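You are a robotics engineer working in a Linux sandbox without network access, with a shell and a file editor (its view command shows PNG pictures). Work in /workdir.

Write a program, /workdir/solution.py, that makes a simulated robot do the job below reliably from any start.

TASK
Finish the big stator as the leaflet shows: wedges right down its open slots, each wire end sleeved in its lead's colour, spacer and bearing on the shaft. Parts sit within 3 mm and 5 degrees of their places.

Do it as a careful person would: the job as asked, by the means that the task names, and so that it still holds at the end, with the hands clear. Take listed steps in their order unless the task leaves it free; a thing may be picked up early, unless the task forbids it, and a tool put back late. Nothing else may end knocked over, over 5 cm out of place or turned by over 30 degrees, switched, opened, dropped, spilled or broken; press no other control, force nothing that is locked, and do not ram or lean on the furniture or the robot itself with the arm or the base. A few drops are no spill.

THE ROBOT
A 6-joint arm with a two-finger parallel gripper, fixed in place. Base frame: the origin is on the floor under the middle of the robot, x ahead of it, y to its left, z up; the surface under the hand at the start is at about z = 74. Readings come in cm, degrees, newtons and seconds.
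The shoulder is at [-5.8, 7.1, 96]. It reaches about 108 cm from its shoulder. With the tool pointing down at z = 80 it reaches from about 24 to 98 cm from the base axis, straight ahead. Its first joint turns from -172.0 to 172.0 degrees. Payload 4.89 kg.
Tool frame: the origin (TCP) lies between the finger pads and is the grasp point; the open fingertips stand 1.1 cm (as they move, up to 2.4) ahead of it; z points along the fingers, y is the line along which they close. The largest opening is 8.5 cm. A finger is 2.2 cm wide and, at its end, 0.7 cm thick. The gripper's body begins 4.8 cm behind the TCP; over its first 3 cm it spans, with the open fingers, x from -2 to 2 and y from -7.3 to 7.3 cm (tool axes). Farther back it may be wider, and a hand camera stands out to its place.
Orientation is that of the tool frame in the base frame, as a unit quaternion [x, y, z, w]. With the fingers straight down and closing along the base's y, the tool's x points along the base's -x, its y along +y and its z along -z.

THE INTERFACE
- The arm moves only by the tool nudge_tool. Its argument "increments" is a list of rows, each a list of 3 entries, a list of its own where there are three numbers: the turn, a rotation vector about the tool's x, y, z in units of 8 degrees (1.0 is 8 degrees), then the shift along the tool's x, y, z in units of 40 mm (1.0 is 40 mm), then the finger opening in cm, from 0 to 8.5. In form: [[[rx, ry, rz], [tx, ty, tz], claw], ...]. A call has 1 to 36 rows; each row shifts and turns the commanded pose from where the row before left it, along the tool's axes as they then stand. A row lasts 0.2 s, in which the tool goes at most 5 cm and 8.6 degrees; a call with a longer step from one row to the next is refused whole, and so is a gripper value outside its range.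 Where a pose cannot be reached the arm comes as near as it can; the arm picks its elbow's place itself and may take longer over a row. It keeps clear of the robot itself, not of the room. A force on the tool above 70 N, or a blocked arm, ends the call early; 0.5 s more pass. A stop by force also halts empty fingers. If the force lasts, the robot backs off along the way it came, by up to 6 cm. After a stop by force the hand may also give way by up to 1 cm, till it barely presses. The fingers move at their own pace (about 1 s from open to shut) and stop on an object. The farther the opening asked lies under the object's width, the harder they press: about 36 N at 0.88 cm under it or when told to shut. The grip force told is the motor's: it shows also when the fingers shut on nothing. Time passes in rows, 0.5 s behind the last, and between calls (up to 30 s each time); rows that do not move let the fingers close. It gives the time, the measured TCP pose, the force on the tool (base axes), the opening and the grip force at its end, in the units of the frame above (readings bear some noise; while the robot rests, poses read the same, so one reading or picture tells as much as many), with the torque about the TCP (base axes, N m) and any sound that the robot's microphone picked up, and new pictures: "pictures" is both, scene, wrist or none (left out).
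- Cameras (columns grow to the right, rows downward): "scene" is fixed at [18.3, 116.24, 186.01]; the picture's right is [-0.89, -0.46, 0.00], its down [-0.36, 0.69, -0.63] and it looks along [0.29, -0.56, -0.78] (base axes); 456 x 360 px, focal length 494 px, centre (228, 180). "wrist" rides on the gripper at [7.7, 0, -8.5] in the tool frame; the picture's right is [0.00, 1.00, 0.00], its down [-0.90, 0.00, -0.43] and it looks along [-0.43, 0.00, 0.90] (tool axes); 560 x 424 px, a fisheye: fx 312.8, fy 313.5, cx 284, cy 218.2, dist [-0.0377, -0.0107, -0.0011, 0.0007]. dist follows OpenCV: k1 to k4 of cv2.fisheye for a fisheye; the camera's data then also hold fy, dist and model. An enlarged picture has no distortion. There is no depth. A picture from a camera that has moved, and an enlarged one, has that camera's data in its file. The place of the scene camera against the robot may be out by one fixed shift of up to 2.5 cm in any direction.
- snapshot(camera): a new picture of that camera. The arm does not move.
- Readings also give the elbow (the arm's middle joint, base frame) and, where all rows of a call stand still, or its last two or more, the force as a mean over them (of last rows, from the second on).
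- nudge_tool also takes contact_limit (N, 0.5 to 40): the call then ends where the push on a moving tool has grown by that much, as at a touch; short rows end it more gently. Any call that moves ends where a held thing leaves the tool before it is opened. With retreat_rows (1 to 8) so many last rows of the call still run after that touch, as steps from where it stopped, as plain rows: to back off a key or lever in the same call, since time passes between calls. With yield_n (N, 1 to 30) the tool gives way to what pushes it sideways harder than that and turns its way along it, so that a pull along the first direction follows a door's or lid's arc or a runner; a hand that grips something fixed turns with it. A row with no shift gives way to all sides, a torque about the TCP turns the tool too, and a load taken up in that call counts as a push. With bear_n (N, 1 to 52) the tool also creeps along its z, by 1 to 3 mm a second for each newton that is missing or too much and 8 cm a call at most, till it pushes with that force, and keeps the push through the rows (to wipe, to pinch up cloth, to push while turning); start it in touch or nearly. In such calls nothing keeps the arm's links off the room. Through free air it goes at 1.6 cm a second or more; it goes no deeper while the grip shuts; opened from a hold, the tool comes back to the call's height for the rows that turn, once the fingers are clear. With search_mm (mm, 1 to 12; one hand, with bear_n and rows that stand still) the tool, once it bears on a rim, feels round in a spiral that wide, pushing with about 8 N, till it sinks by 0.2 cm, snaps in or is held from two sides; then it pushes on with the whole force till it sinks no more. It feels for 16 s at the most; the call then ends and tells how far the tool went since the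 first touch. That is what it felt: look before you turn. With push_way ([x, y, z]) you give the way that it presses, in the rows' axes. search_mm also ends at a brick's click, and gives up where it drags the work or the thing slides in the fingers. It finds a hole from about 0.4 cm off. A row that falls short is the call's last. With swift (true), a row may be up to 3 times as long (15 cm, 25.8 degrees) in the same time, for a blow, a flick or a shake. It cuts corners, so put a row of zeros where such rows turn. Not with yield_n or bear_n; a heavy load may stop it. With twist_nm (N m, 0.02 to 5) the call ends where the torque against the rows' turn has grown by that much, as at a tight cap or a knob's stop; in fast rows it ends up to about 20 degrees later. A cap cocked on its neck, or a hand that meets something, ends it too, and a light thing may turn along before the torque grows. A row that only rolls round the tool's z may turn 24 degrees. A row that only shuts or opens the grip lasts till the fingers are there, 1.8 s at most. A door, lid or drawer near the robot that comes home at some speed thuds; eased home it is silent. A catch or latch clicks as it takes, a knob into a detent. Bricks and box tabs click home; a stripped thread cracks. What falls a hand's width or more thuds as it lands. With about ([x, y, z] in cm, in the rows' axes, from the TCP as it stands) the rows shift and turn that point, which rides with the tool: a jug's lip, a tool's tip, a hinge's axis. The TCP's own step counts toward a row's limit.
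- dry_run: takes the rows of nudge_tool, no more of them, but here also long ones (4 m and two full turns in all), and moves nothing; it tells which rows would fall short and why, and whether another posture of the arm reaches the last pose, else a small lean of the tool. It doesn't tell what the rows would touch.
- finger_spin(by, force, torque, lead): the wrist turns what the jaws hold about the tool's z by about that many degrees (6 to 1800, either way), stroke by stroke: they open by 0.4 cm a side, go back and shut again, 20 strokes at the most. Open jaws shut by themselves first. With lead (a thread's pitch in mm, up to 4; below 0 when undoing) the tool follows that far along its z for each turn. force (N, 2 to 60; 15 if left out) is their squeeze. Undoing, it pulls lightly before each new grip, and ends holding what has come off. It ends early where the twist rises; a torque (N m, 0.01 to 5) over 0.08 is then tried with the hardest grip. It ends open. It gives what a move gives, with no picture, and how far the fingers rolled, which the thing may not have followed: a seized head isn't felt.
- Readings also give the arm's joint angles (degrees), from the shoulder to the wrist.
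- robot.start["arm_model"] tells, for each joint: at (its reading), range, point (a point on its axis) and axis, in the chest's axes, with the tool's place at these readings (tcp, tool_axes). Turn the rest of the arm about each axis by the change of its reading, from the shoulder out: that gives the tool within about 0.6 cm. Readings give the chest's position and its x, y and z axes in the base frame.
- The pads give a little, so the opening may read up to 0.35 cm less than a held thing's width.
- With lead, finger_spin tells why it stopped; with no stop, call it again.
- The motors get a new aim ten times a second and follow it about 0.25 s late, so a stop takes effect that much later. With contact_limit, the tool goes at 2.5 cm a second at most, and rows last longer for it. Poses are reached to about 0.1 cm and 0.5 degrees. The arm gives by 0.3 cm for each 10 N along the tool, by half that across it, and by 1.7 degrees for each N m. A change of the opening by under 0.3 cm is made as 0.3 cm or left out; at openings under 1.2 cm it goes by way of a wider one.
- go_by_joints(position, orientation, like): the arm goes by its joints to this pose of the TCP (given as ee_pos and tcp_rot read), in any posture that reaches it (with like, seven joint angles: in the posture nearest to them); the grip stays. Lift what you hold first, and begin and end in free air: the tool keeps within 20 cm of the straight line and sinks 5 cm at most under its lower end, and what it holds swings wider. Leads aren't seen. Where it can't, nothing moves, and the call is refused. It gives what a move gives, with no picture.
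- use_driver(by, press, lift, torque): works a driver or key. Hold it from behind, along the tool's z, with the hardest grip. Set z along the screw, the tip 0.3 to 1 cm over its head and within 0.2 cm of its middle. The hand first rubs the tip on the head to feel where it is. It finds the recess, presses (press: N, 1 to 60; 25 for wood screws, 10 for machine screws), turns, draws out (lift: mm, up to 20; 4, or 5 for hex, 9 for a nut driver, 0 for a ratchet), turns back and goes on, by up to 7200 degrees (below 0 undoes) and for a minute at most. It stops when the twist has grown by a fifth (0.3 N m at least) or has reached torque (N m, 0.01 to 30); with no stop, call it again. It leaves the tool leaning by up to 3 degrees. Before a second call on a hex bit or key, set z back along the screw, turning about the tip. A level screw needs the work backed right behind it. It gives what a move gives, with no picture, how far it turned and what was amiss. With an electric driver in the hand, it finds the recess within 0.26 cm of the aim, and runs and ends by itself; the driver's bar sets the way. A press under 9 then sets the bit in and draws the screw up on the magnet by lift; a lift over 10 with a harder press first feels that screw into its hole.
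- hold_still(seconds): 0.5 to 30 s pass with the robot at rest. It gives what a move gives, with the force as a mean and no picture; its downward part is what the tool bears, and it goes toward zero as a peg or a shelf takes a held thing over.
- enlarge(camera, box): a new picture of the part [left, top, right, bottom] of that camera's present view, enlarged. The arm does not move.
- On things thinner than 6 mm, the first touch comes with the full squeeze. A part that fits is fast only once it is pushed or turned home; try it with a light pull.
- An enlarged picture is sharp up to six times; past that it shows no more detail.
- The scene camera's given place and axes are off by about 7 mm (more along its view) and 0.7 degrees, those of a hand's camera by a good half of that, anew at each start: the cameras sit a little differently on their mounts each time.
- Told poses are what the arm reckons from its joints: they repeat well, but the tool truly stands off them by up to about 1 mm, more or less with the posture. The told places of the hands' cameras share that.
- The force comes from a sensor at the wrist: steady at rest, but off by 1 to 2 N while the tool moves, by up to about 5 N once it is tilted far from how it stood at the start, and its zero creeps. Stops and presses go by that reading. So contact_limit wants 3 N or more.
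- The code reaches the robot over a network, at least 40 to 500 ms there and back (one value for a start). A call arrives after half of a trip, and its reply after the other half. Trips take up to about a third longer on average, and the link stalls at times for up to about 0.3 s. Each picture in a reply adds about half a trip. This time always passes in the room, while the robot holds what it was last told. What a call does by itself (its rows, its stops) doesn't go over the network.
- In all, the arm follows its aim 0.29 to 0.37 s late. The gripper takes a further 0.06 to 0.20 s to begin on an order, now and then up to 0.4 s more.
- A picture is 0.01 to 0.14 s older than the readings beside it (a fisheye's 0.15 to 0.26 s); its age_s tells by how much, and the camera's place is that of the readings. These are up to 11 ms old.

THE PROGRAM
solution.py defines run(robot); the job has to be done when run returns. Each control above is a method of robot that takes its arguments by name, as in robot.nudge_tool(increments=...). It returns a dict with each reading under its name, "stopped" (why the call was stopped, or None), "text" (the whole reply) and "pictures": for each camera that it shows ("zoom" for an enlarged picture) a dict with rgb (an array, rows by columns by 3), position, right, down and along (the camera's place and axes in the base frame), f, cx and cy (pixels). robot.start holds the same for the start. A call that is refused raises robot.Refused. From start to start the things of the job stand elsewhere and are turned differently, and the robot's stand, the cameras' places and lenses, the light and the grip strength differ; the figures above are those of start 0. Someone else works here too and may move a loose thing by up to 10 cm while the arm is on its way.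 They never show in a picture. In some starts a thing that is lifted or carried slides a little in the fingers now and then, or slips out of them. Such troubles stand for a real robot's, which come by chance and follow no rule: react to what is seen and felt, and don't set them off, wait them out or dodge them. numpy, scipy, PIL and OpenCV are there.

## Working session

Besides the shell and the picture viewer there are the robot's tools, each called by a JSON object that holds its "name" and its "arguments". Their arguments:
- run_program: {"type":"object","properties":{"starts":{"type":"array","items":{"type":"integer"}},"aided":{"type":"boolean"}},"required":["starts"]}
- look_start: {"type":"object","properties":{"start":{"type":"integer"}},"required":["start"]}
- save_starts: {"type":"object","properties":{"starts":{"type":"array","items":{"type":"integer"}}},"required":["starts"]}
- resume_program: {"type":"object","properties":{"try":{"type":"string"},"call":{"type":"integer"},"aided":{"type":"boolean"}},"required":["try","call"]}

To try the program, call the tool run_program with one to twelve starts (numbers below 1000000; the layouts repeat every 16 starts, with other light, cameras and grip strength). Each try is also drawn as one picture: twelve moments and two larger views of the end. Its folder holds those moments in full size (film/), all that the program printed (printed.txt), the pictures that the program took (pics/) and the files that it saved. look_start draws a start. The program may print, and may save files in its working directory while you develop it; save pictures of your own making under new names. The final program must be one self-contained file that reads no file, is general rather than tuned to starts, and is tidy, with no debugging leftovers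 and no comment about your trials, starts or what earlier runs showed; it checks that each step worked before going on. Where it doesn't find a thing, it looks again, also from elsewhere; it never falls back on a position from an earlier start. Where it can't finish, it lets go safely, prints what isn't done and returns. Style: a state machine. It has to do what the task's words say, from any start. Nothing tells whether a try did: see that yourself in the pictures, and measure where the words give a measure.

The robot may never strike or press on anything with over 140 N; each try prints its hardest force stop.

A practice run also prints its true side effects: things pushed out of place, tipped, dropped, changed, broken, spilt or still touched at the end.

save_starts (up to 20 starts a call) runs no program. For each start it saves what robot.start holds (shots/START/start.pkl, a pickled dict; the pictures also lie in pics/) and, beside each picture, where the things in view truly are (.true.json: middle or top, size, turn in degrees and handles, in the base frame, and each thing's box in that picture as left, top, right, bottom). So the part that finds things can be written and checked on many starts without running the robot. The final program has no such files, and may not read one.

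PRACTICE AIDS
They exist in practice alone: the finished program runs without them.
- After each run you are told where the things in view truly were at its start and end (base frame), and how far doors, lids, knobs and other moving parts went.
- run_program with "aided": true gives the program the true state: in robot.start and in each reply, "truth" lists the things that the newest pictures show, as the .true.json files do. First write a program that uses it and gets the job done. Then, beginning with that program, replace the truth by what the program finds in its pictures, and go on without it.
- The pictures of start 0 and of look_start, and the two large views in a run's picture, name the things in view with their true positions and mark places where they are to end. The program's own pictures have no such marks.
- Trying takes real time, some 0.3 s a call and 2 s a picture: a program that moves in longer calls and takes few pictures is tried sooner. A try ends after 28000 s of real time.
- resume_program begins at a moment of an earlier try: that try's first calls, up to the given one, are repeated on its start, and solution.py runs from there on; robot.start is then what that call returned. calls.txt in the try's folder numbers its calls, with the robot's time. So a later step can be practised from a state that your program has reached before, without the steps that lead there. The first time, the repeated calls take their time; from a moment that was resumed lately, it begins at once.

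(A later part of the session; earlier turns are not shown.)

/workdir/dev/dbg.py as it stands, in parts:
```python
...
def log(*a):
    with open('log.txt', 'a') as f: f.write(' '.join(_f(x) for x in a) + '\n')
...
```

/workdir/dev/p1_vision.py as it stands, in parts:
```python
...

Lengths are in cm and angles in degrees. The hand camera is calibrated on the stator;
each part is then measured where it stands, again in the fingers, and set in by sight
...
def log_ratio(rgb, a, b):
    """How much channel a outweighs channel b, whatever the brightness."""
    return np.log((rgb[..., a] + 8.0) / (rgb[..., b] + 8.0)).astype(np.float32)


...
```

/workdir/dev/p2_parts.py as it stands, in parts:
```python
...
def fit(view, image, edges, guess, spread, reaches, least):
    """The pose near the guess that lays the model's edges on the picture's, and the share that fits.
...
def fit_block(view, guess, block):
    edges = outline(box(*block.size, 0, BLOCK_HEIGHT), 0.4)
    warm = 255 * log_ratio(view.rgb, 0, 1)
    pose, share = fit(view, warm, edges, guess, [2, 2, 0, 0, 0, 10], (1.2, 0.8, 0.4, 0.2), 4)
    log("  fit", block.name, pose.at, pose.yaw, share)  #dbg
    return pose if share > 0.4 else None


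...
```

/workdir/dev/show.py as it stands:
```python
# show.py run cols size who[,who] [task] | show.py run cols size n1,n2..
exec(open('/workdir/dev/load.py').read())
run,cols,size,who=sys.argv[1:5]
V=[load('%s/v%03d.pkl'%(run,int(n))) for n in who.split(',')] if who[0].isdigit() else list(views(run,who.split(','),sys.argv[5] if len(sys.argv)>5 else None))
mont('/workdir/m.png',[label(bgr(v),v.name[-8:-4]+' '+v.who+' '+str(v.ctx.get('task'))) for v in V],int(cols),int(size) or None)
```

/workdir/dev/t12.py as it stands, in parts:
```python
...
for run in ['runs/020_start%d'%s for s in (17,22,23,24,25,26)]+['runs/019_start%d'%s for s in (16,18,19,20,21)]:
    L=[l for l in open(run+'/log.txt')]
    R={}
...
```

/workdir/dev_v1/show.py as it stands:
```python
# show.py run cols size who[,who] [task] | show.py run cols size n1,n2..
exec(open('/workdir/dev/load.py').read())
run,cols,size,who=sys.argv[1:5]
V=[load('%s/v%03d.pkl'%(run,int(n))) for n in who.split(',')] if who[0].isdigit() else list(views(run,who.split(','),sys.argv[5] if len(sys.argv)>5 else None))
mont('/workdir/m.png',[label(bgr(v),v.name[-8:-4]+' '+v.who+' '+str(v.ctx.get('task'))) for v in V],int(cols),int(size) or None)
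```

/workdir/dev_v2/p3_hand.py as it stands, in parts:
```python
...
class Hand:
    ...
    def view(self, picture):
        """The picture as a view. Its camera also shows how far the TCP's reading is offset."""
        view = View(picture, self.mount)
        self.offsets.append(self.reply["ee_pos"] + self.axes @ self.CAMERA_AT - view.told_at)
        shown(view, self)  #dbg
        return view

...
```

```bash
        self.rest_lean = 0.0  # the tool's lean at which it can be let go on the table
        self.mouth = None
        self.random = np.random.default_rng(0)

    def run(self):
        state = self.survey
        while state:
            log("STATE", state.__name__, self.task and self.task.name)  #dbg
            note(job=self, state=state.__name__)  #dbg
            try:
                state = state()
            except (Retry, self.robot.Refused) as trouble:
                print(f"{self.task.name if self.task else 'survey'}: {trouble}")
                log("RETRY", trouble)  #dbg
                self.troubles += 1
                state = self.recover if self.troubles < self.MOST_TROUBLES + 8 else None
        left = [task.name for task in self.tasks if not task.done] if self.tasks else ["everything"]
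        print("Not done: " + ", ".join(left) if left else "The stator is finished.")

    # ---- moving about

    @property
    def cruise(self):
        """The TCP's height at which the hand clears the shaft."""
        return self.stator.at[2] + SHAFT_TOP + 6.5

    def room(self, stop, opening, floor=-np.inf):
        """How far hand and wrist stay clear of things at this stop."""
        points = Pose(stop[0], pointing_down(*stop[1:]))(hand_hull(opening))
        return min(self.table.gaps(points, floor).min(), self.table.gaps(self.hand.wrist(*stop)).min() - 6)

    def merit(self, stop, opening, floor):
        """Ranks the ways to stand at a place: room and reach first, then the least turn."""
        place, yaw, lean = stop
        swing = abs(wrap(yaw - bearing_of(place) + 7))
        spare = min(self.room(stop, opening, floor), self.hand.spare_reach(place + 3 * UP, yaw, lean), 1.5)
        return spare - 0.002 * swing - 0.1 * max(swing - 150, 0)

    def route(self, place, yaw, lean, height):
        """Stops that lead up to the height, round the stator's front and to above the place."""
        hand = self.hand
        (r0, a0), (r1, a1) = self.table.polar(hand.at), self.table.polar(place)
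        a0, a1 = a1 if r0 < 2 else a0, a0 if r1 < 2 else a1
        ends = np.array([[r0, a0, wrap(hand.yaw - bearing_of(hand.at)), hand.lean],
                         [r1, a1, wrap(yaw - bearing_of(place)), lean]])
        steps = np.linspace(*ends, int((np.ptp(ends, axis=0) / [8, 20, 30, 20]).max()) + 3)
        stops = [(np.r_[hand.at[:2], max(hand.at[2], height)], hand.yaw, hand.lean)]
        for i, (r, angle, swing, tilt) in enumerate(steps):
            at = self.stator(max(r, self.ROUND * hand.holds) * heading(angle))
            at[2] = max(height, hand.at[2] * (i == 0), place[2] * (i == len(steps) - 1))
            stops.append((at, bearing_of(at) + swing, tilt))
        stops.append((np.r_[place[:2], max(place[2], height)], yaw, lean))
        return [hand.within_reach(*stop) for stop in stops]

    def go(self, place, yaw, lean=0.0):
        """Goes to the place: the empty hand over everything, a part no higher than it needs to."""
        hand = self.hand
        lowest = self.cruise
        if hand.holds:
            over_stator = max(self.table.polar(at)[0] < CORE_R + 3 for at in (hand.at, place))
            lowest = self.stator.at[2] + np.linalg.norm(self.held.at) + 2.0 + 2.5 * (over_stator and self.mislaid)
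        for height in np.arange(lowest, self.cruise + 7, 3):
            stops = self.route(place, yaw, lean, height)
            if min(self.room(stop, hand.width) for stop in stops[:-1]) > 2:
                break
        hand.travel(*stops, (place, yaw, lean))

    def look_from(self, stop):
        hand = self.hand
        hand.opening = hand.WIDEST
        self.go(*hand.within_reach(*stop))
        hand.send([hand.row()])
        return hand.look()

    def look_at(self, place, turn_by=0):
        """A picture of the place, from another side after each trouble."""
        yaw = bearing_of(place) + (0, 35, -35)[(self.troubles + turn_by) % 3]
        place = self.hand.viewpoint(self.table.on_top(place), 33, yaw, 0)[0]
        return self.look_from((np.r_[place[:2], self.cruise], yaw, 0))

    # ---- seeing things

    def locate(self, thing):
        """Looks for a block or a ring where it was last seen, then all over the table."""
        table = self.table
        near = table.places[thing].at if thing in table.places else self.hand.at
        for i, lookout in enumerate(table.lookouts(near)):
            view = self.look_at(lookout, i)
            pose = table.spot(view, thing, lookout, 24)
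            if pose and np.linalg.norm(pose.at - lookout) > 6:
                view = self.look_at(pose.at, i)
                pose = table.spot(view, thing, pose.at, 16)
            if pose and isinstance(thing, Block):
                pose = fit_block(view, pose, thing)
            if pose:
                return pose
        table.places.pop(thing, None)
        return None

    def see_stands(self, kind):
        """Finds the kind's block; gives the parts that stand in it by colour, the clearest one of each."""
        table, block = self.table, kind.block
        pose = self.locate(block)
        if pose is None:
            self.troubles += 4
            raise Retry(f"can't find the {block.name}")
        view = self.hand.zoom(pose(box(*block.size, 0, 5)))
        table.places[block] = pose = fit_block(view, pose, block) or pose
        found = [stands_at(view, pose @ Pose(stand), kind, 0.15) for stand in block.stands]
        scores = np.array([score for _, score in found])
        table.standing[block] = scores > 0.47
        log("  stands", scores)  #dbg
        return {sleeve_colour(view, found[i][0], table.tint) if kind is SLEEVE else "": pose @ Pose(block.stands[i])
                for i in np.argsort(scores) if table.standing[block][i]}

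    def see_part(self, pose):
        """An enlarged picture of the task's part at this pose, and the image in which its edges show."""
        kind = self.task.kind
        view = self.hand.zoom(pose(box(kind.width + 0.6, kind.width + 0.6, 0, kind.height)))
        return view, view.rgb if kind.block else grey(view.rgb)

    def see_held(self, *spans):
        """Measures the part in the fingers: whether it has slid down, and where it is within the spans."""
        hand, kind = self.hand, self.task.kind
        if not hand.holds:
            raise Retry("it slipped out")
        pose, score = hand.pose @ self.held, 1.0
        view, image = self.see_part(pose)
        if self.held.axes[2, 2] < -0.92:
            top, aside = far_end(kind.edges) if kind.block else kind.edges, 0.06 * hand.axes[:, 1]
            firm = seek(view, grey(view.rgb), top, pose, 0.15 * UP, aside)[1]
            slid, loose = seek(view, grey(view.rgb), top, Pose(pose.at - 0.6 * UP, pose.axes), 0.4 * UP, aside)
            if loose > firm + 0.08:
                log("  SLID", firm, loose, slid.at - pose.at)  #dbg
                pose = Pose(np.r_[pose.at[:2], slid.at[2]], pose.axes)
        if spans:
            pose, score = seek(view, image, only(kind.edges, lambda z: z < 1.4), pose, *spans)
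            log("  held", (hand.pose @ self.held).inverse()(pose.at), score, hand.width)  #dbg
        truth_near(hand, pose @ Pose(UP * kind.height / 2), kind.name)  #dbg
        self.held = hand.pose.inverse() @ pose
        if score < 0.2:
            raise Retry("it sits badly in the fingers")

    def see_stator(self):
        """The stator as the camera sees it from here, which takes out the arm's own error."""
        own, outward = stator_edges([task.angle for task in self.tasks if task.kind is WEDGE and not task.done])
        close = np.linalg.norm((self.stator(own) - self.hand.at)[:, :2], axis=1) < 8
        own, outward = own[close], outward[close]
        view = self.hand.zoom(self.stator(own))

        def edges(view, pose):
            return own, level_normals(view, pose(own), outward @ pose.axes.T)[1]

        pose, share = fit(view, grey(view.rgb), edges, self.stator, [0.1, 0.1, 0, 0, 0, 0], (0.15, 0.08, 0.05), 4)
        log("  stator", pose.at - self.stator.at, share, len(own))  #dbg
        return pose if share * len(own) > 20 and np.linalg.norm(pose.at - self.stator.at) < 0.25 else self.stator

    def mouth_on(self, stator):
        """Where the task's part goes in; x is the way of a wedge's broad side."""
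        kind, angle = self.task.kind, self.task.angle
        if kind is WEDGE:
            return stator @ level(SLOT_R * heading(angle), angle + 90)
        if kind is SLEEVE:
            return stator @ level(WIRE_R * heading(angle) + UP * WIRE_TIP, angle + 180)
        return stator @ Pose(UP * SHAFT_TOP)

    @property
    def home(self):
        """The pose in which the task's part is to end."""
        return Pose(np.r_[self.mouth.at[:2], self.stator.at[2] + self.task.kind.foot], self.mouth.axes)

    # ---- states

    def survey(self):
        """Finds the stator, calibrates the hand camera on it, reads its leads and looks over the table."""
        hand = self.hand
        rough = None
        if self.troubles % 2 == 0:
            scene = View(self.robot.snapshot(camera="scene")["pictures"]["scene"])
            rough = find_stator(scene, np.array([45, 0, 81.0]), 90)
        if rough is None:
            rough = 70 * heading((30, 0, 60, -30)[self.troubles // 2 % 4]) + 81 * UP
        hand.travel(hand.within_reach(*hand.viewpoint(rough, 40, bearing_of(rough), 8)))
        overview = hand.look()
        rough = find_stator(overview, rough, 30)
        if rough is None:
            raise Retry("can't find the stator")
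        rough = rough - UP * 0.55
        azimuth = bearing_of(rough) + (0, 25, -25)[self.troubles % 3]
        views = []
        for yaw, lean, distance in ((0, 10, 28), (-80, 0, 26), (0, -20, 28), (80, 0, 26)):
            hand.travel(hand.within_reach(*hand.viewpoint(rough + UP, distance, azimuth + yaw, lean)))
            views.append(hand.zoom(np.vstack([circle(rough, 7.3, 12)[0], rough + UP * 9])))
        stator, _ = calibrate(views, rough, 2.0)

        hand.opening = 0
        hand.travel((stator(UP * (SHAFT_TOP + 5 + finger_reach(0))), azimuth, 0),
                    (stator(UP * (SHAFT_TOP + 1 + finger_reach(0))), azimuth, 0))
        if not hand.feel_down(1.8):
            raise Retry("can't feel the shaft")
        felt = np.r_[stator.at[:2], hand.at[2] - finger_reach(0) - SHAFT_TOP]
        log("  felt", felt[2], stator.at[2])  #dbg
        hand.shift(UP * 3, pace=1)
        self.stator, hand.mount = calibrate(views, felt, 0.01)
        self.table = Table(self.stator, overview.correct(hand.mount))
        leads = read_leads(views, self.stator, self.table.tint)

        self.stations = [hand.viewpoint(self.stator([x, y, -CORE_HEIGHT]), 38, self.stator.yaw + yaw, lean)
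                         for x, y, yaw, lean in ((-2, -16, 60, 0), (-2, -22, 0, 15), (-6, -6, -40, -10), (-18, 0, 0, 15),
                                                 (-6, 6, 40, -10), (-2, 24, 0, 15), (-2, 18, -60, 0), (1, 0, 0, 25))]
        self.befores = [self.look_from(stop) for stop in self.stations]
        self.tasks = ([Task(f"wedge at {angle} degrees", WEDGE, angle) for angle in SLOT_ORDER]
                      + [Task("spacer", SPACER), Task("bearing", BEARING)]
                      + [Task(f"{colour} sleeve", SLEEVE, leads[colour], colour) for colour in SLEEVE_ORDER])
        return self.choose

    def choose(self):
        task = next((task for task in self.tasks if not task.done), None)
        if task is not self.task:
            self.task, self.troubles, self.mislaid = task, 0, False
        return self.find if task and self.troubles < self.MOST_TROUBLES else self.park

    def find(self):
        """Finds the part where it waits: a ring on the table, a wedge or sleeve in its block."""
        kind = self.task.kind
        self.part = self.see_stands(kind).get(self.task.colour) if kind.block else self.locate(kind)
        return self.search if self.part is None or (kind is WEDGE and self.mislaid) else self.pick

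    def pick(self):
        """Takes the standing part by its top."""
        hand, table, kind, part = self.hand, self.table, self.task.kind, self.part
        grasp = UP * (kind.height - kind.held)
        table.places.pop(kind, None)
        if kind.block:
            stands = table.places[kind.block](kind.block.stands)
            table.standing[kind.block] &= np.linalg.norm(stands - part.at, axis=1) > 0.5

        def merit(stop):
            askew = abs(wrap(stop[1] - part.yaw, 180)) * bool(kind.block)
            return self.merit(stop, kind.opening, part.at[2] + kind.height - kind.held) - 0.04 * abs(stop[2]) - 0.02 * askew

        place, yaw, lean = max(((part.at + grasp - pointing_down(yaw, lean)[:, 2] * finger_reach(kind.width), yaw, lean)
                                for yaw in part.yaw + np.arange(0, 360, 180 if kind is WEDGE else 10)
                                for lean in (0, -5, -10, -15, -20, 10, 20)), key=merit)
        grasp = place - part.at
        hand.opening = kind.opening
        self.go(place + UP * (kind.held + 1.5), yaw, lean)

        part = level(part.at, yaw)
        view, image = self.see_part(part)
        if kind.block:
            part, score = stands_at(view, part, kind, 0.35)
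        else:
            part, score = seek(view, image, kind.edges, part, *(0.35 * part.axes.T[:2]))
        log("  part", part.at, part.at - self.part.at, score, yaw, lean)  #dbg
        if score < 0.35:
            raise Retry("it isn't where it was")
        hand.settle(part.at + grasp + UP * (kind.held + 0.4))
        if not hand.shift(-UP * (kind.held + 0.4), pace=0.3, contact_limit=5):
            raise Retry("the fingers met something")
        hand.grip(0)
        if abs(hand.width - kind.width) > 0.2:
            hand.grip(kind.opening)
            raise Retry("it isn't in the fingers")
        self.held, self.rest_lean = hand.pose.inverse() @ part, 50.0 if kind.block else lean
        hand.shift(UP * 3.0, pace=0.3)
        self.see_held(0.15 * part.axes[:, 0], 0.12 * part.axes[:, 1])
        return self.carry

    def search(self):
        """Finds a fallen part by what has changed since the survey, and sees how it lies."""
        table, kind, spare = self.table, self.task.kind, self.part
        if kind is WEDGE:
            self.see_stands(SLEEVE)
        views = [self.look_from(stop) for stop in self.stations]
        self.mouth = self.mouth_on(self.stator)
        log_strays(self)  #dbg
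        for middle, axis in find_strays(views, self.befores, table.on_top(self.stator.at), kind, table.holds_part):
            ground, upright = table.level_under(middle), abs(axis[2]) > 0.95
            if spare and ground > table.top:
                continue  # it is easier to take once the block is empty
            if np.linalg.norm((middle - self.mouth.at)[:2]) < 0.25 and (upright or not kind.block):
                return self.seat if kind.push_fit else self.check
            if kind is SLEEVE and upright and abs(middle[2] - kind.height / 2 - ground) < 0.5:
                self.part = level(np.r_[middle[:2], ground], bearing_of(middle))
                return self.pick
            flat = bool(kind.block) and abs(axis[2]) < 0.15 and abs(middle[2] - ground - 0.3) < 0.4
            self.part = Stray(np.r_[middle[:2], ground] if flat else middle - UP * 0.4, axis, flat)
            return self.gather
        if spare is None:
            self.troubles += 4
            raise Retry("can't find it")
        return self.pick

    def grasps(self, stray):
        """The ways to take a fallen part, each (stop, opening, liking)."""
        kind = self.task.kind
        extent = kind.height / 2 * np.hypot(*stray.axis[:2]) * bool(kind.block)
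        along = bearing_of(stray.axis)

        def grasp(ahead, yaw, lean, opening, liking):
            corner = [-np.sign(lean) * FINGER_HALF * bool(kind.block), 0, finger_reach(opening)]
            place = stray.at + ahead * heading(yaw) - pointing_down(yaw, lean) @ corner
            return (place, yaw, lean), opening, liking

        for yaw in along + np.arange(0, 360, 180 if extent > 0.6 else 20):
            if stray.flat:
                yield grasp(kind.height / 2 - 0.7, yaw, self.FLAT_LEAN, 1.8, 0.6)
            for lean in (0, -15, 15, -30, 30):
                for ahead in np.linspace(-1, 1, 5) * (extent + 0.4 * (lean == 0)):
                    for opening, liking in ((kind.width + 1.3, 0.0), (kind.width + 0.7, -0.35)):
                        yield grasp(ahead, yaw, lean, opening, liking - 0.1 * abs(ahead) - 0.012 * abs(lean))
                if extent > 1.4:
                    yield grasp(0, yaw + 90, lean, kind.height + 1.0, -0.4 - 0.012 * abs(lean))

    def gather(self):
        """Takes up a fallen part: by its end with the tool laid over, else as there is room."""
        hand, kind, stray = self.hand, self.task.kind, self.part
        merits = [(self.merit(stop, opening, stray.at[2] + 0.8), liking) for stop, opening, liking in self.grasps(stray)]
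        chance = 0.04 * self.troubles * self.random.random(len(merits))
        choice = int(np.argmax(chance + [merit + liking if merit > 0 else 3 * merit - 2 for merit, liking in merits]))
        (place, yaw, lean), hand.opening, _ = list(self.grasps(stray))[choice]
        log("  grasp", stray.flat, choice, [*merits[choice]], wrap(yaw - bearing_of(stray.axis)), lean, hand.opening)  #dbg
        self.go(place + UP * 3, yaw, lean)

        if stray.flat:
            view = hand.zoom(circle(stray.at, 3.0, 12)[0])
            seen, score = lies_at(view, level(stray.at, bearing_of(stray.axis)), kind, 0.45)
            log("  lies", seen.at - stray.at, wrap(seen.yaw - bearing_of(stray.axis)), score)  #dbg
            if score < 0.3:
                raise Retry("it isn't where it was")
            stray = Stray(seen.at, seen.axes[:, 0], True)
        (place, yaw, lean), opening, _ = list(self.grasps(stray))[choice]
        hand.travel((place + UP * 2.5, yaw, lean))
        hand.settle(place + UP * 1.5, 0.08)
        hand.feel_down(2.2)
        sunk = UP * (hand.at[2] - place[2])
        log("  touched", sunk[2])  #dbg
        if not stray.flat: hand.zoom(circle(stray.at, 3.0, 12)[0])  #dbg
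        hand.grip(0)
        if not hand.holds:
            hand.grip(opening)
            raise Retry("it isn't in the fingers")

        along, side = heading(hand.yaw), heading(hand.yaw + 90)
        on_edge = hand.width < 0.44
        axes = np.stack([-UP, side, along] if on_edge else [side, UP, along], 1)
        middle = stray.at + sunk + UP * (0.3 if on_edge else kind.width / 2)
        self.held = hand.pose.inverse() @ Pose(middle - along * kind.height / 2, axes)
        self.rest_lean = 50.0 if kind.block and abs(stray.axis[2]) > 0.8 else lean
        hand.shift(UP * 2.0, pace=0.3)
        if lean < self.FLAT_LEAN:
            return self.lay_down
        self.see_held(0.3 * along, 0.15 * side)
        return self.carry

    def lay_down(self):
        """Lays what the fingers hold on a free place of the table."""
        hand = self.hand
        self.troubles += 1
        self.mislaid = True
        place = self.table.free_place(hand.at)
        yaw = bearing_of(place) + (0 if hand.width > 1 else 90)
        tips = pointing_down(yaw, self.rest_lean) @ [0, 0, finger_reach(hand.width)]
        self.go(place - tips + UP * 4, yaw, self.rest_lean)
        hand.feel_down(5.0)
        hand.grip(min(hand.width + 1.2, hand.WIDEST))
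        hand.shift(UP * 3)
        return self.choose

    def carry(self):
        """Brings the part upright over its mouth."""
        kind, mouth = self.task.kind, self.mouth_on(self.stator)
        up = self.held.axes[:, 2]
        lean = np.degrees(np.arctan2(up[0], -up[2]))
        yaws = [mouth.yaw]
        if kind is WEDGE:
            yaws = mouth.yaw - bearing_of(pointing_down(0, lean) @ self.held.axes[:, 0]) + np.array([0, 180])
        stops = [(mouth.at + UP * 2 - pointing_down(yaw, lean) @ self.held.at, yaw, lean) for yaw in yaws]
        self.go(*max(stops, key=lambda stop: self.merit(stop, kind.width, self.stator.at[2] + 6)))
        return self.insert

    def insert(self):
        """Sets the part into its mouth; where it lands on the rim, tries the places round about."""
        hand, kind = self.hand, self.task.kind
        self.mouth = mouth = self.mouth_on(self.see_stator())
        self.see_held()
        entry = mouth.at - hand.axes @ self.held.at
        for step in ((0, 0), (0, 1), (0, -1), (1, 0), (-1, 0), (1, 1), (-1, -1), (1, -1), (-1, 1),
                     (0, 2), (0, -2), (2, 0), (-2, 0)):
            hand.settle(entry + mouth.axes @ np.r_[np.multiply(step, kind.play), 0.3])
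            if not hand.holds or hand.press(entry[2] - 0.45, 6 if kind is SLEEVE else 11) < 0.15:
                break
            log("  missed", step)  #dbg
            hand.relax()
            hand.shift(UP * 0.3)
        else:
            raise Retry("it doesn't go in")
        if not hand.holds:
            raise Retry("it slipped out")
        depth = 0.75 if kind.push_fit else mouth.at[2] - self.home.at[2] + 0.1
        left = hand.press(entry[2] - depth, 13 if kind.push_fit else 5)
        log("  inserted", left)  #dbg
        hand.relax()
        hand.grip(hand.width + 1.0)
        hand.shift(UP * (kind.held + 0.8))
        return self.seat if kind.push_fit else self.check

    def seat(self):
        """Pushes a wedge or the bearing home with the fingertips, and feels that it is."""
        hand, kind = self.hand, self.task.kind
        goal = self.home.at + UP * kind.height
        if kind is WEDGE:
            opening, yaw = 0, self.mouth.yaw + 90
            goal -= 0.5 * heading(yaw)
        else:
            opening, yaw = 1.8, self.mouth.yaw
        goal[2] += finger_reach(opening)
        above = goal + UP * (self.mouth.at[2] - self.home.at[2] + 0.2)
        if np.linalg.norm((hand.at - above)[:2]) > 4 or hand.at[2] > above[2] + 3:
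            self.go(above + UP * 2, yaw)
        hand.travel((np.r_[hand.at[:2], above[2] + 2], hand.yaw, hand.lean))
        hand.opening = opening
        hand.travel((above + UP * 2, yaw, 0), (above, yaw, 0))
        hand.settle(above, 0.06)
        hand.press(goal[2], 48)
        if hand.push < 40:
            hand.shift(-UP * 0.3, pace=0.15, rest=2)
        proud, push = hand.at[2] - goal[2], hand.push
        log("  seated", proud, push)  #dbg
        hand.shift(UP * 3)
        if proud > 0.22:
            self.troubles += 4
            return self.seat if self.troubles < self.MOST_TROUBLES else self.park
        if proud < -0.22 or push < 3:
            raise Retry("it isn't in its place")
        return self.check

    def check(self):
        """Sees that the part sits where it should; where it doesn't show, looks from other sides."""
        hand, kind, home = self.hand, self.task.kind, self.home
        edges = only(kind.edges, lambda z: z > 0.15 - kind.foot)
        hand.shift(UP * 2, pace=1)
        for attempt in range(3):
            if attempt or np.linalg.norm((hand.at - home.at)[:2]) > 4:
                yaw = bearing_of(home.at) + (0, 70, -70)[attempt]
                self.go(np.r_[hand.viewpoint(home.at, 24, yaw, 0)[0][:2], self.cruise], yaw)
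            view, image = self.see_part(home)
            pose, score = seek(view, image, edges, home, *(0.18 * home.axes.T[:2]))
            log("  check", pose.at - home.at, score)  #dbg
            if score > kind.plain:
                self.task.done = True
                self.table.fitted.append((kind, home.at))
                return self.choose
        raise Retry("it isn't in its place")

    def recover(self):
        """Gets the hand clear and empty."""
        hand = self.hand
        self.mislaid = True
        hand.shift(UP * 3)
        if not self.tasks:
            return self.survey if self.troubles < 8 else None
        return self.lay_down if hand.holds else self.choose

    def park(self):
        self.look_at(self.stator([-8, 0, 0]))
        return None


def run(robot):
    Job(robot).run()
E
python3 - <<'E'
p='/workdir/dev/p2_parts.py'; s=open(p).read()
s=s.replace('''    stands: np.ndarray
    pegs: float  # how far they rise over its top
''','''    stands: np.ndarray
''')
a=s.index("    held: float  # how much"); b=s.index("def slender(")
s=s[:a]+'''    edges: object
    foot: float  # the height of its lower end over the core once it is fitted
    held: float  # how much of its height the fingers take
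    opening: float
    play: tuple  # how far it may be off its mouth along x and y and still go in
    plain: float  # the edge score from which it is plainly seen to be fitted
    push_fit: bool = False
    block: Block = None
    lying: object = None  # its edges when it lies along x

    @property
    def radius(self):
        return max(self.width / 2, 0.33)


@dataclass
class Stray:
    """A part that has fallen: where the fingertips are to meet it, its long axis, and whether it lies flat."""
    at: np.ndarray
    axis: np.ndarray
    flat: bool


'''+s[b:]
a=s.index("BLOCK_HEIGHT = 1.6"); b=s.index("# ---------------------------------------------------------------- finding things on the table")
s=s[:a]+'''BLOCK_HEIGHT, PEG_HEIGHT = 1.6, 2.0
WEDGE_BLOCK = Block("wedge block", (9.0, 15.5),
                    np.array([[x, y, 0.6] for x in (-2.5, 2.5) for y in (-5.4, -1.8, 1.8, 5.4)]))
PEG_BLOCK = Block("peg block", (5.0, 15.6), np.array([[0.0, y, BLOCK_HEIGHT] for y in (-5.7, -1.9, 1.9, 5.7)]))
BLOCKS = (WEDGE_BLOCK, PEG_BLOCK)

WEDGE = Kind("wedge", 3.2, 0.28, foot=-2.13, held=1.0, opening=1.6, play=(0.15, 0.09), plain=0.2,
             push_fit=True, block=WEDGE_BLOCK,
             **slender(np.vstack([box(0.6, 0.28, 0.17, 3.03), box(0.4, 0.16, 0.0, 3.2)]), 3.2, 0.28))
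SLEEVE = Kind("sleeve", 3.4, 0.6, foot=WINDING_TOP, held=1.0, opening=1.8, play=(0.11, 0.11), plain=0.42,
              block=PEG_BLOCK, **slender(np.vstack([circle(UP * z, 0.3, 20)[0] for z in (0, 3.4)]), 3.4, 0.6))
SPACER = Kind("spacer", 1.0, 2.3, foot=SHOULDER_TOP, held=0.65, opening=3.6, play=(0.09, 0.09), plain=0.2,
              edges=ring_edges(1.0, [(1.12, 0.035, 1), (0.84, 0.07, -1)]))
BEARING = Kind("bearing", 1.3, 4.2, foot=SHOULDER_TOP + SPACER.height, held=1.0, opening=5.5, play=(0.09, 0.09),
               plain=0.2, push_fit=True, edges=ring_edges(1.3, [(1.77, 0.035, -1), (1.137, 0.035, 1)]))


'''+s[b:]
open(p,'w').write(s)
p='/workdir/dev/p1_vision.py'; s=open(p).read()
s=s.replace("WIRE_R, WIRE_FOOT, WIRE_TIP = 4.25, 0.74, 3.37","WIRE_R, WIRE_TIP = 4.25, 3.37").replace("WEDGE_PROUD, SPACER_FOOT, BEARING_TOP = 1.07, 1.25, 3.55","WINDING_TOP, SHOULDER_TOP = 0.74, 1.25")
open(p,'w').write(s)
p='/workdir/dev/p4_job.py'; s=open(p).read()
s=s.replace("UP * SPACER_FOOT","UP * SHOULDER_TOP"); open(p,'w').write(s)
p='/workdir/dev/dbg.py'; s=open(p).read()
s=s.replace("if k in ('snapshot', 'enlarge'): _TRUTH[0] = o.get('truth')","if k in ('snapshot', 'enlarge'): _TRUTH[0] = o.get('truth'); _ALL.append(o.get('truth'))")
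s=s.replace("_TRUTH = [None]","""_TRUTH = [None]; _ALL = []
def _things(T):
    if isinstance(T, dict): T = T.get('things', sum([v for v in T.values() if isinstance(v, list)], []))
    return T or []
def log_strays(j):
    seen = {}
    for T in _ALL[-len(j.stations):]:
        for t in _things(T):
            if (j.task.colour + ' ' + j.task.kind.name).strip() in t['name'] and 'block' not in t['name']:
                c = np.array(t['centre'], float)
                if not j.table.holds_part(c[None])[0]: seen.setdefault(tuple(c), [t, 0])[1] += 1
    for c, (t, n) in seen.items(): log('  STRAY', np.array(c), 'tilt', t.get('tilt'), 'yaw', t.get('yaw'), 'views', n, 'polar', list(j.table.polar(np.array(c))))
    pickle.dump(dict(parts=[(k.name, a) for k, a in j.table.parts()], truth=[t for t, n in seen.values()], last=_N[0], n=len(j.stations), kind=j.task.kind.name, stator=(j.stator.at, j.stator.axes)), open('s%03d.pkl' % _N[0], 'wb'))""")
s=s.replace("held=j.held, part=j.part,","held=j.held, part=j.part if isinstance(j.part, Pose) else None,")
open(p,'w').write(s)
E
cat > dev/x7.py <<'E'

# ---- harness: drops parts on purpose
_carry = Job.carry; _H = dict(n={}, rng=None)
P_STATOR, DROPS = 0.35, 1
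def carry(self):
    hand = self.hand
    if _H['rng'] is None: _H['rng'] = np.random.default_rng(int(abs(self.hand.mount[0]) * 1e6))
    rng = _H['rng']; n = _H['n'].get(self.task.name, 0)
    if n >= DROPS or (self.task.kind is WEDGE and rng.random() < 0.35): 
        _H['n'][self.task.name] = 99
        return _carry(self)
    _H['n'][self.task.name] = n + 1
    mouth = self.mouth_on(self.stator); u = rng.random()
    tip = (hand.pose @ self.held).at
    if u < P_STATOR:
        a = self.table.polar(mouth.at)[1] if self.task.kind.block else self.table.polar(hand.at)[1]
        at = self.stator(rng.uniform(self.table.polar(mouth.at)[0], 8.0) * heading(a + rng.normal(0, 3))); at[2] = mouth.at[2] + rng.uniform(2, 4)
    elif u < P_STATOR + 0.35:
        at = tip + rng.uniform(0.5, 6) * unit((self.stator.at - tip) * [1, 1, 0]); at[2] = self.stator.at[2] + rng.uniform(0, 4)
    else:
        at = self.stator(rng.uniform(11, 20) * heading(rng.uniform(80, 280))); at[2] = self.stator.at[2] + rng.uniform(2, 6)
    self.go(at + hand.at - tip, hand.yaw, hand.lean)
    log('  DROP', at, list(self.table.polar(at)))
    v = rng.normal(0, 0.5, 3) * [1, 1, 0]
    hand.opening = hand.width + 0.6
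    hand.shift(v * 3, pace=np.linalg.norm(v) + .01, rest=4); hand.grip(0)
    raise Retry('dropped')
Job.carry = carry
E
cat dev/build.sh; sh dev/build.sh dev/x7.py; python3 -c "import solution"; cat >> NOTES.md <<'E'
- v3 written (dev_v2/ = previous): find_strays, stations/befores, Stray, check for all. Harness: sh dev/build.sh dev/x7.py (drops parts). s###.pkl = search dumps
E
```

```text
#!/bin/sh
# build.sh [final|extra.py]
cd /workdir/dev
if [ "$1" = final ]; then cat p1_vision.py p2_parts.py p3_hand.py p4_job.py | grep -v '#dbg' > ../solution.py
else cat p1_vision.py p2_parts.py p3_hand.py p4_job.py dbg.py $1 > ../solution.py; fi
python3 -c "import ast;ast.parse(open('/workdir/solution.py').read())"cat: dev/x7.py: No such file or directory
```

```bash
cd /workdir; cat >> dev/dbg.py <<'E'
import builtins
def print(t):
    if t.startswith(('Not done', 'The stator')): builtins.print(t)
E
cat > dev/brief.py <<'E'
# brief.py run [all]: one line per attempt; without 'all' only tasks with trouble
import sys,re
T={}; cur=None; o=None
for l in open(sys.argv[1]+'/log.txt'):
    l=l.rstrip()
    if l.startswith('     '): continue
    w=l.split()
    if l.startswith('STATE'):
        if w[1]=='choose': continue
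        cur=' '.join(w[2:5]); o=T.setdefault(cur,[''])
        if w[1]=='find': o.append('')
        elif w[1] not in('carry','recover'): o[-1]+=' |'+w[1]
        continue
    if w[0] in('settle','stands','find','fit','stator','truth','calibrated','leads','felt') and 'all' not in sys.argv: continue
    if w[0]=='blob' and w[-1]!='True' and 'blobs' not in sys.argv: continue
    if w[0]=='press':
        if 'press' in sys.argv: o[-1]+=' %s:%.0f'%(w[1],float(w[2]))
    elif w[0] in('part','held','check') and 'all' not in sys.argv: o[-1]+=' %s %s'%(w[0][0],re.findall(r'\] (\d\.\d\d)',l)[-1])
    else: o[-1]+=' '+re.sub(r'\s+',' ',l.strip()).replace('[ ','[').replace(' ]',']').replace('np.float64','')
sel=[a for a in sys.argv[2:] if a not in('all','press','blobs')]
for k,o in T.items():
    if (any(a in k for a in sel) if sel else len(o)>2 or 'missed' in ''.join(o) or 'SLID' in ''.join(o)):
        print(k+':'); [print('  ',x[:700]) for x in o[:9] if x]
E
sh dev/build.sh x7.py; python3 -c "import solution"
```

```text
(no output)
```

{"name": "run_program", "arguments": {"starts": [28], "aided": true}}

```text
start 28: the program ran to its end; ended at 358 s after 190 calls; force stops 0; side effects: none; picture: runs/023_start28/film.png
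truly, at the start (base frame, cm): slot wedge middle [60.4, 56.6, 76.2], turned -107.0 degrees; slot wedge middle [58.8, 68.4, 76.2], turned -107.0 degrees; slot wedge middle [57.8, 64.9, 76.2], turned -107.0 degrees; slot wedge middle [56.7, 61.5, 76.2], turned -107.0 degrees; slot wedge middle [55.6, 58.1, 76.2], turned -107.0 degrees; slot wedge middle [63.6, 66.9, 76.2], turned -107.0 degrees; slot wedge middle [62.5, 63.4, 76.2], turned -107.0 degrees; slot wedge middle [61.5, 60.0, 76.2], turned -107.0 degrees; red sleeve middle [68.1, 20.5, 77.3], turned -84.0 degrees; blue sleeve middle [68.9, 12.9, 77.3], turned -84.0 degrees; yellow sleeve middle [67.7, 24.3, 77.3], turned -84.0 degrees; black sleeve middle [68.5, 16.7, 77.3], turned -84.0 degrees; brass spacer middle [80.6, 30.1, 74.5], turned 166.0 degrees; sealed bearing middle [79.4, 19.4, 74.6], turned 41.0 degrees; sleeve peg block middle [68.3, 18.6, 75.5], turned -84.0 degrees; big unfinished stator middle [69.5, 36.5, 82.1], turned -90.0 degrees
truly, at the end (base frame, cm): slot wedge middle [60.4, 56.6, 76.2], turned -107.0 degrees; slot wedge middle [58.8, 68.4, 76.2], turned -107.0 degrees; slot wedge middle [57.8, 64.9, 76.2], turned -107.0 degrees; slot wedge middle [56.7, 61.5, 76.2], turned -107.0 degrees; slot wedge middle [55.6, 58.1, 76.2], turned -107.0 degrees; slot wedge middle [63.6, 66.9, 76.2], turned -107.0 degrees; slot wedge middle [62.5, 63.4, 76.2], turned -107.0 degrees; slot wedge middle [61.5, 60.0, 76.2], turned -107.0 degrees; blue sleeve middle [68.9, 12.9, 77.3], turned -84.0 degrees; yellow sleeve middle [67.7, 24.3, 77.3], turned -84.0 degrees; brass spacer middle [80.6, 30.1, 74.5], turned 166.0 degrees; sealed bearing middle [79.4, 19.4, 74.6], turned 41.0 degrees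; big unfinished stator middle [69.5, 36.5, 82.1], turned -90.0 degrees; sleeve peg block middle [68.3, 18.6, 75.5], turned -84.0 degrees; slotted wedge block middle [59.6, 62.5, 74.8], turned -107.0 degrees; stator leaflet middle [96.7, 30.8, 87.3], turned -94.0 degrees
Not done: wedge at 60 degrees, wedge at 90 degrees, wedge at 120 degrees, wedge at 270 degrees, wedge at 150 degrees, wedge at 180 degrees, wedge at 210 degrees, wedge at 240 degrees, spacer, bearing, blue sleeve, red sleeve, black sleeve, yellow sleeve
```

```bash
cd /workdir; python3 dev/brief.py runs/023_start28 all | cut -c1-400 | head -5; grep -A4 "STATE pick" runs/023_start28/log.txt | head -12 | cut -c1-200; python3 dev/show.py runs/023_start28 4 480 7,8,9,10,11,12,13,14
```

```text
wedge at 60:
    find wedge block 1.00 fit wedge block [58.45 62.04 74.06] 162.82 0.08 find wedge block 0.99 find wedge block 1.00 fit wedge block [59.61 62.75 74.06] 162.56 0.13 find wedge block 0.99 find wedge block 1.00 fit wedge block [59.63 61.12 74.06] 162.58 0.25 find wedge block 0.60 find wedge block 0.89 find wedge block 1.00 fit wedge block [61.09 62.38 74.06] 162.69 0.21 find wedge block 0.60 find w
    find wedge block 0.60 find wedge block 0.60 find wedge block 0.60 find wedge block 0.60 find wedge block 0.60 find wedge block 0.66 find wedge block 0.99 fit wedge block [60.96 62.35 74.06] 162.65 0.17 find wedge block 0.60 find wedge block 0.60 find wedge block 0.99 find wedge block 0.99 fit wedge block [59.6 62.73 74.06] 162.60 0.13 RETRY can't find the wedge block
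    find wedge block 1.00 find wedge block 1.00 fit wedge block [60.94 62.33 74.06] 162.70 0.16 find wedge block 0.99 fit wedge block [59.9 61.09 74.06] 162.57 0.31 find wedge block 0.93 find wedge block 1.00 fit wedge block [58.46 61.99 74.06] 162.34 0.09 find wedge block 0.89 find wedge block 1.00 fit wedge block [61.03 62.4 74.06] 162.48 0.18 find wedge block 0.60 find wedge block 0.60 find wed
    find wedge block 0.60 find wedge block 0.60 find wedge block 0.60 find wedge block 0.61 find wedge block 0.61 fit wedge block [66.73 18.12 74.06] 175.74 0.02 find wedge block 0.89 find wedge block 1.00 fit wedge block [61.02 62.4 74.06] 162.43 0.19 find wedge block 1.00 find wedge block 1.00 fit wedge block [59.6 61.02 74.06] 162.54 0.24 find wedge block 0.60 find wedge block 0.60 find wedge b
```

View /workdir/m.png

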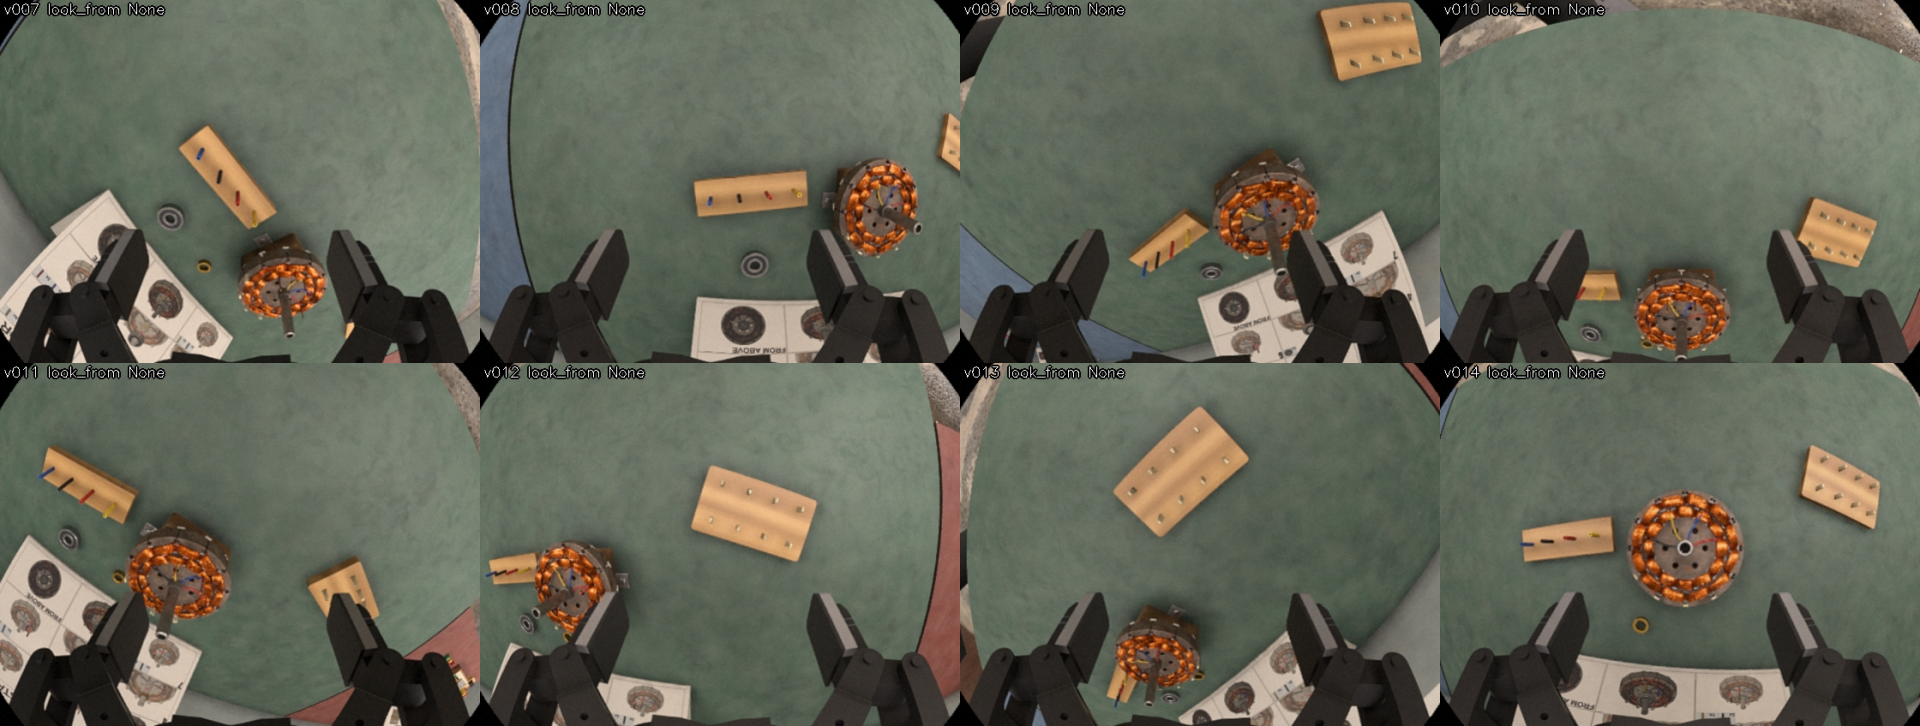

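```bash
cd /workdir; python3 - <<'E'
p='/workdir/dev/p2_parts.py'; s=open(p).read()
s=s.replace('''    warm = 255 * log_ratio(view.rgb, 0, 1)
    pose, share = fit(view, warm, edges''','''    cool = 255 * log_ratio(view.rgb, 1, 0)
    pose, share = fit(view, cool, edges''')
open(p,'w').write(s)
E
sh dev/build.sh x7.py
```

```text
(no output)
```

{"name": "run_program", "arguments": {"starts": [28], "aided": true}}

```text
start 28: the program ran to its end; ended at 1606 s after 695 calls; force stops 7, the hardest at 101 N; side effects: none; picture: runs/024_start28/film.png
truly, at the start (base frame, cm): slot wedge middle [60.4, 56.6, 76.2], turned -107.0 degrees; slot wedge middle [58.8, 68.4, 76.2], turned -107.0 degrees; slot wedge middle [57.8, 64.9, 76.2], turned -107.0 degrees; slot wedge middle [56.7, 61.5, 76.2], turned -107.0 degrees; slot wedge middle [55.6, 58.1, 76.2], turned -107.0 degrees; slot wedge middle [63.6, 66.9, 76.2], turned -107.0 degrees; slot wedge middle [62.5, 63.4, 76.2], turned -107.0 degrees; slot wedge middle [61.5, 60.0, 76.2], turned -107.0 degrees; red sleeve middle [68.1, 20.5, 77.3], turned -84.0 degrees; blue sleeve middle [68.9, 12.9, 77.3], turned -84.0 degrees; yellow sleeve middle [67.7, 24.3, 77.3], turned -84.0 degrees; black sleeve middle [68.5, 16.7, 77.3], turned -84.0 degrees; brass spacer middle [80.6, 30.1, 74.5], turned 166.0 degrees; sealed bearing middle [79.4, 19.4, 74.6], turned 41.0 degrees; sleeve peg block middle [68.3, 18.6, 75.5], turned -84.0 degrees; big unfinished stator middle [69.5, 36.5, 82.1], turned -90.0 degrees
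truly, at the end (base frame, cm): slot wedge middle [60.4, 56.6, 76.2], turned -107.0 degrees; slot wedge middle [58.8, 68.4, 76.2], turned -107.0 degrees; slot wedge middle [57.8, 64.9, 76.2], turned -107.0 degrees; slot wedge middle [56.7, 61.5, 76.2], turned -107.0 degrees; slot wedge middle [55.6, 58.1, 76.2], turned -107.0 degrees; slot wedge middle [72.9, 43.5, 74.1], turned -25.0 degrees; slot wedge middle [62.5, 63.4, 76.2], turned -107.0 degrees; slot wedge middle [61.5, 60.0, 76.2], turned -107.0 degrees; blue sleeve middle [68.9, 12.9, 77.3], turned -84.0 degrees; yellow sleeve middle [67.7, 24.3, 77.3], turned -84.0 degrees; brass spacer middle [80.6, 30.1, 74.5], turned 166.0 degrees; sealed bearing middle [79.4, 19.4, 74.6], turned 41.0 degrees; big unfinished stator middle [69.5, 36.5, 82.1], turned -79.0 degrees; sleeve peg block middle [68.3, 18.6, 75.5], turned -84.0 degrees; slotted wedge block middle [59.6, 62.5, 74.8], turned -107.0 degrees; stator leaflet middle [96.7, 30.8, 87.3], turned -94.0 degrees
Not done: wedge at 60 degrees, wedge at 90 degrees, wedge at 120 degrees, wedge at 270 degrees, wedge at 150 degrees, wedge at 180 degrees, wedge at 210 degrees, wedge at 240 degrees, spacer, bearing, blue sleeve, red sleeve, black sleeve, yellow sleeve
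```

```bash
cd /workdir; python3 dev/brief.py runs/024_start28 | cut -c1-520 | head -60
```

```text
wedge at 60:
    |pick p 0.77 h 0.52 DROP [72.86 42.88 82.72] [7.26 61.92] RETRY dropped
    |search STRAY [72.9 43.5 74.1] tilt 90 yaw -25.00 views 3 polar [7.83 63.76] blob 4 294 [68.16 32.28 80.88] [-0.17 0.14 0.98] [1.18 1.49 2.52] True |gather grasp False 631 [-0.81 -0.75] -120.00 -30 0.98 touched 0.82 |lay_down RETRY it slipped out
    |search STRAY [72.9 43.5 74.1] tilt 90 yaw -25.00 views 3 polar [7.83 63.76] blob 5 505 [72.6 44.16 75.07] [-0.66 -0.37 0.65] [0.81 1.26 3.2] True |gather grasp False 79 [-0.76 -0.65] -180.00 15 0.98 RETRY the arm was stopped on its way
    |search STRAY [72.9 43.5 74.1] tilt 90 yaw -25.00 views 3 polar [7.83 63.76] blob 3 287 [65.35 38.15 83.09] [-0.05 0.26 -0.96] [1.2 1.17 2.79] True |gather grasp False 704 [0.61 0.] -80.00 0 1.58 touched -0.72 |lay_down RETRY it slipped out
    |search STRAY [72.9 43.5 74.1] tilt 90 yaw -25.00 views 3 polar [7.83 63.76] blob 4 198 [66.42 31.89 80.69] [-0.36 0.24 0.9] [0.74 0.92 2.95] True |gather grasp False 96 [-1.11 -0.39] -180.00 30 1.58 touched 1.53 RETRY it isn't in the fingers
    |search STRAY [72.9 43.5 74.1] tilt 90 yaw -25.00 views 3 polar [7.83 63.76] blob 4 237 [64.6 39.19 81.1] [-0.6 -0.17 0.78] [0.71 1.3 2.8] True |gather grasp False 50 [0.51 -0.14] -180.00 0 1.58 touched 0.59 RETRY it isn't in the fingers
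    |search STRAY [72.9 43.5 74.1] tilt 90 yaw -25.00 views 3 polar [7.83 63.76] blob 5 666 [72.7 44.28 75.03] [-0.64 -0.18 0.75] [0.8 1.45 2.89] True |gather grasp False 59 [-1.14 -0.5] -180.00 0 0.98 touched 1.51 RETRY it isn't in the fingers
    |search STRAY [72.9 43.5 74.1] tilt 90 yaw -25.00 views 3 polar [7.83 63.76] blob 4 248 [65.58 38.03 79.01] [0.33 -0.68 -0.65] [0.78 1.49 2.7] True |gather grasp False 11 [-2.74 -0.65] 0.00 -15 0.98 touched 2.64 |lay_down RETRY it slipped out
```

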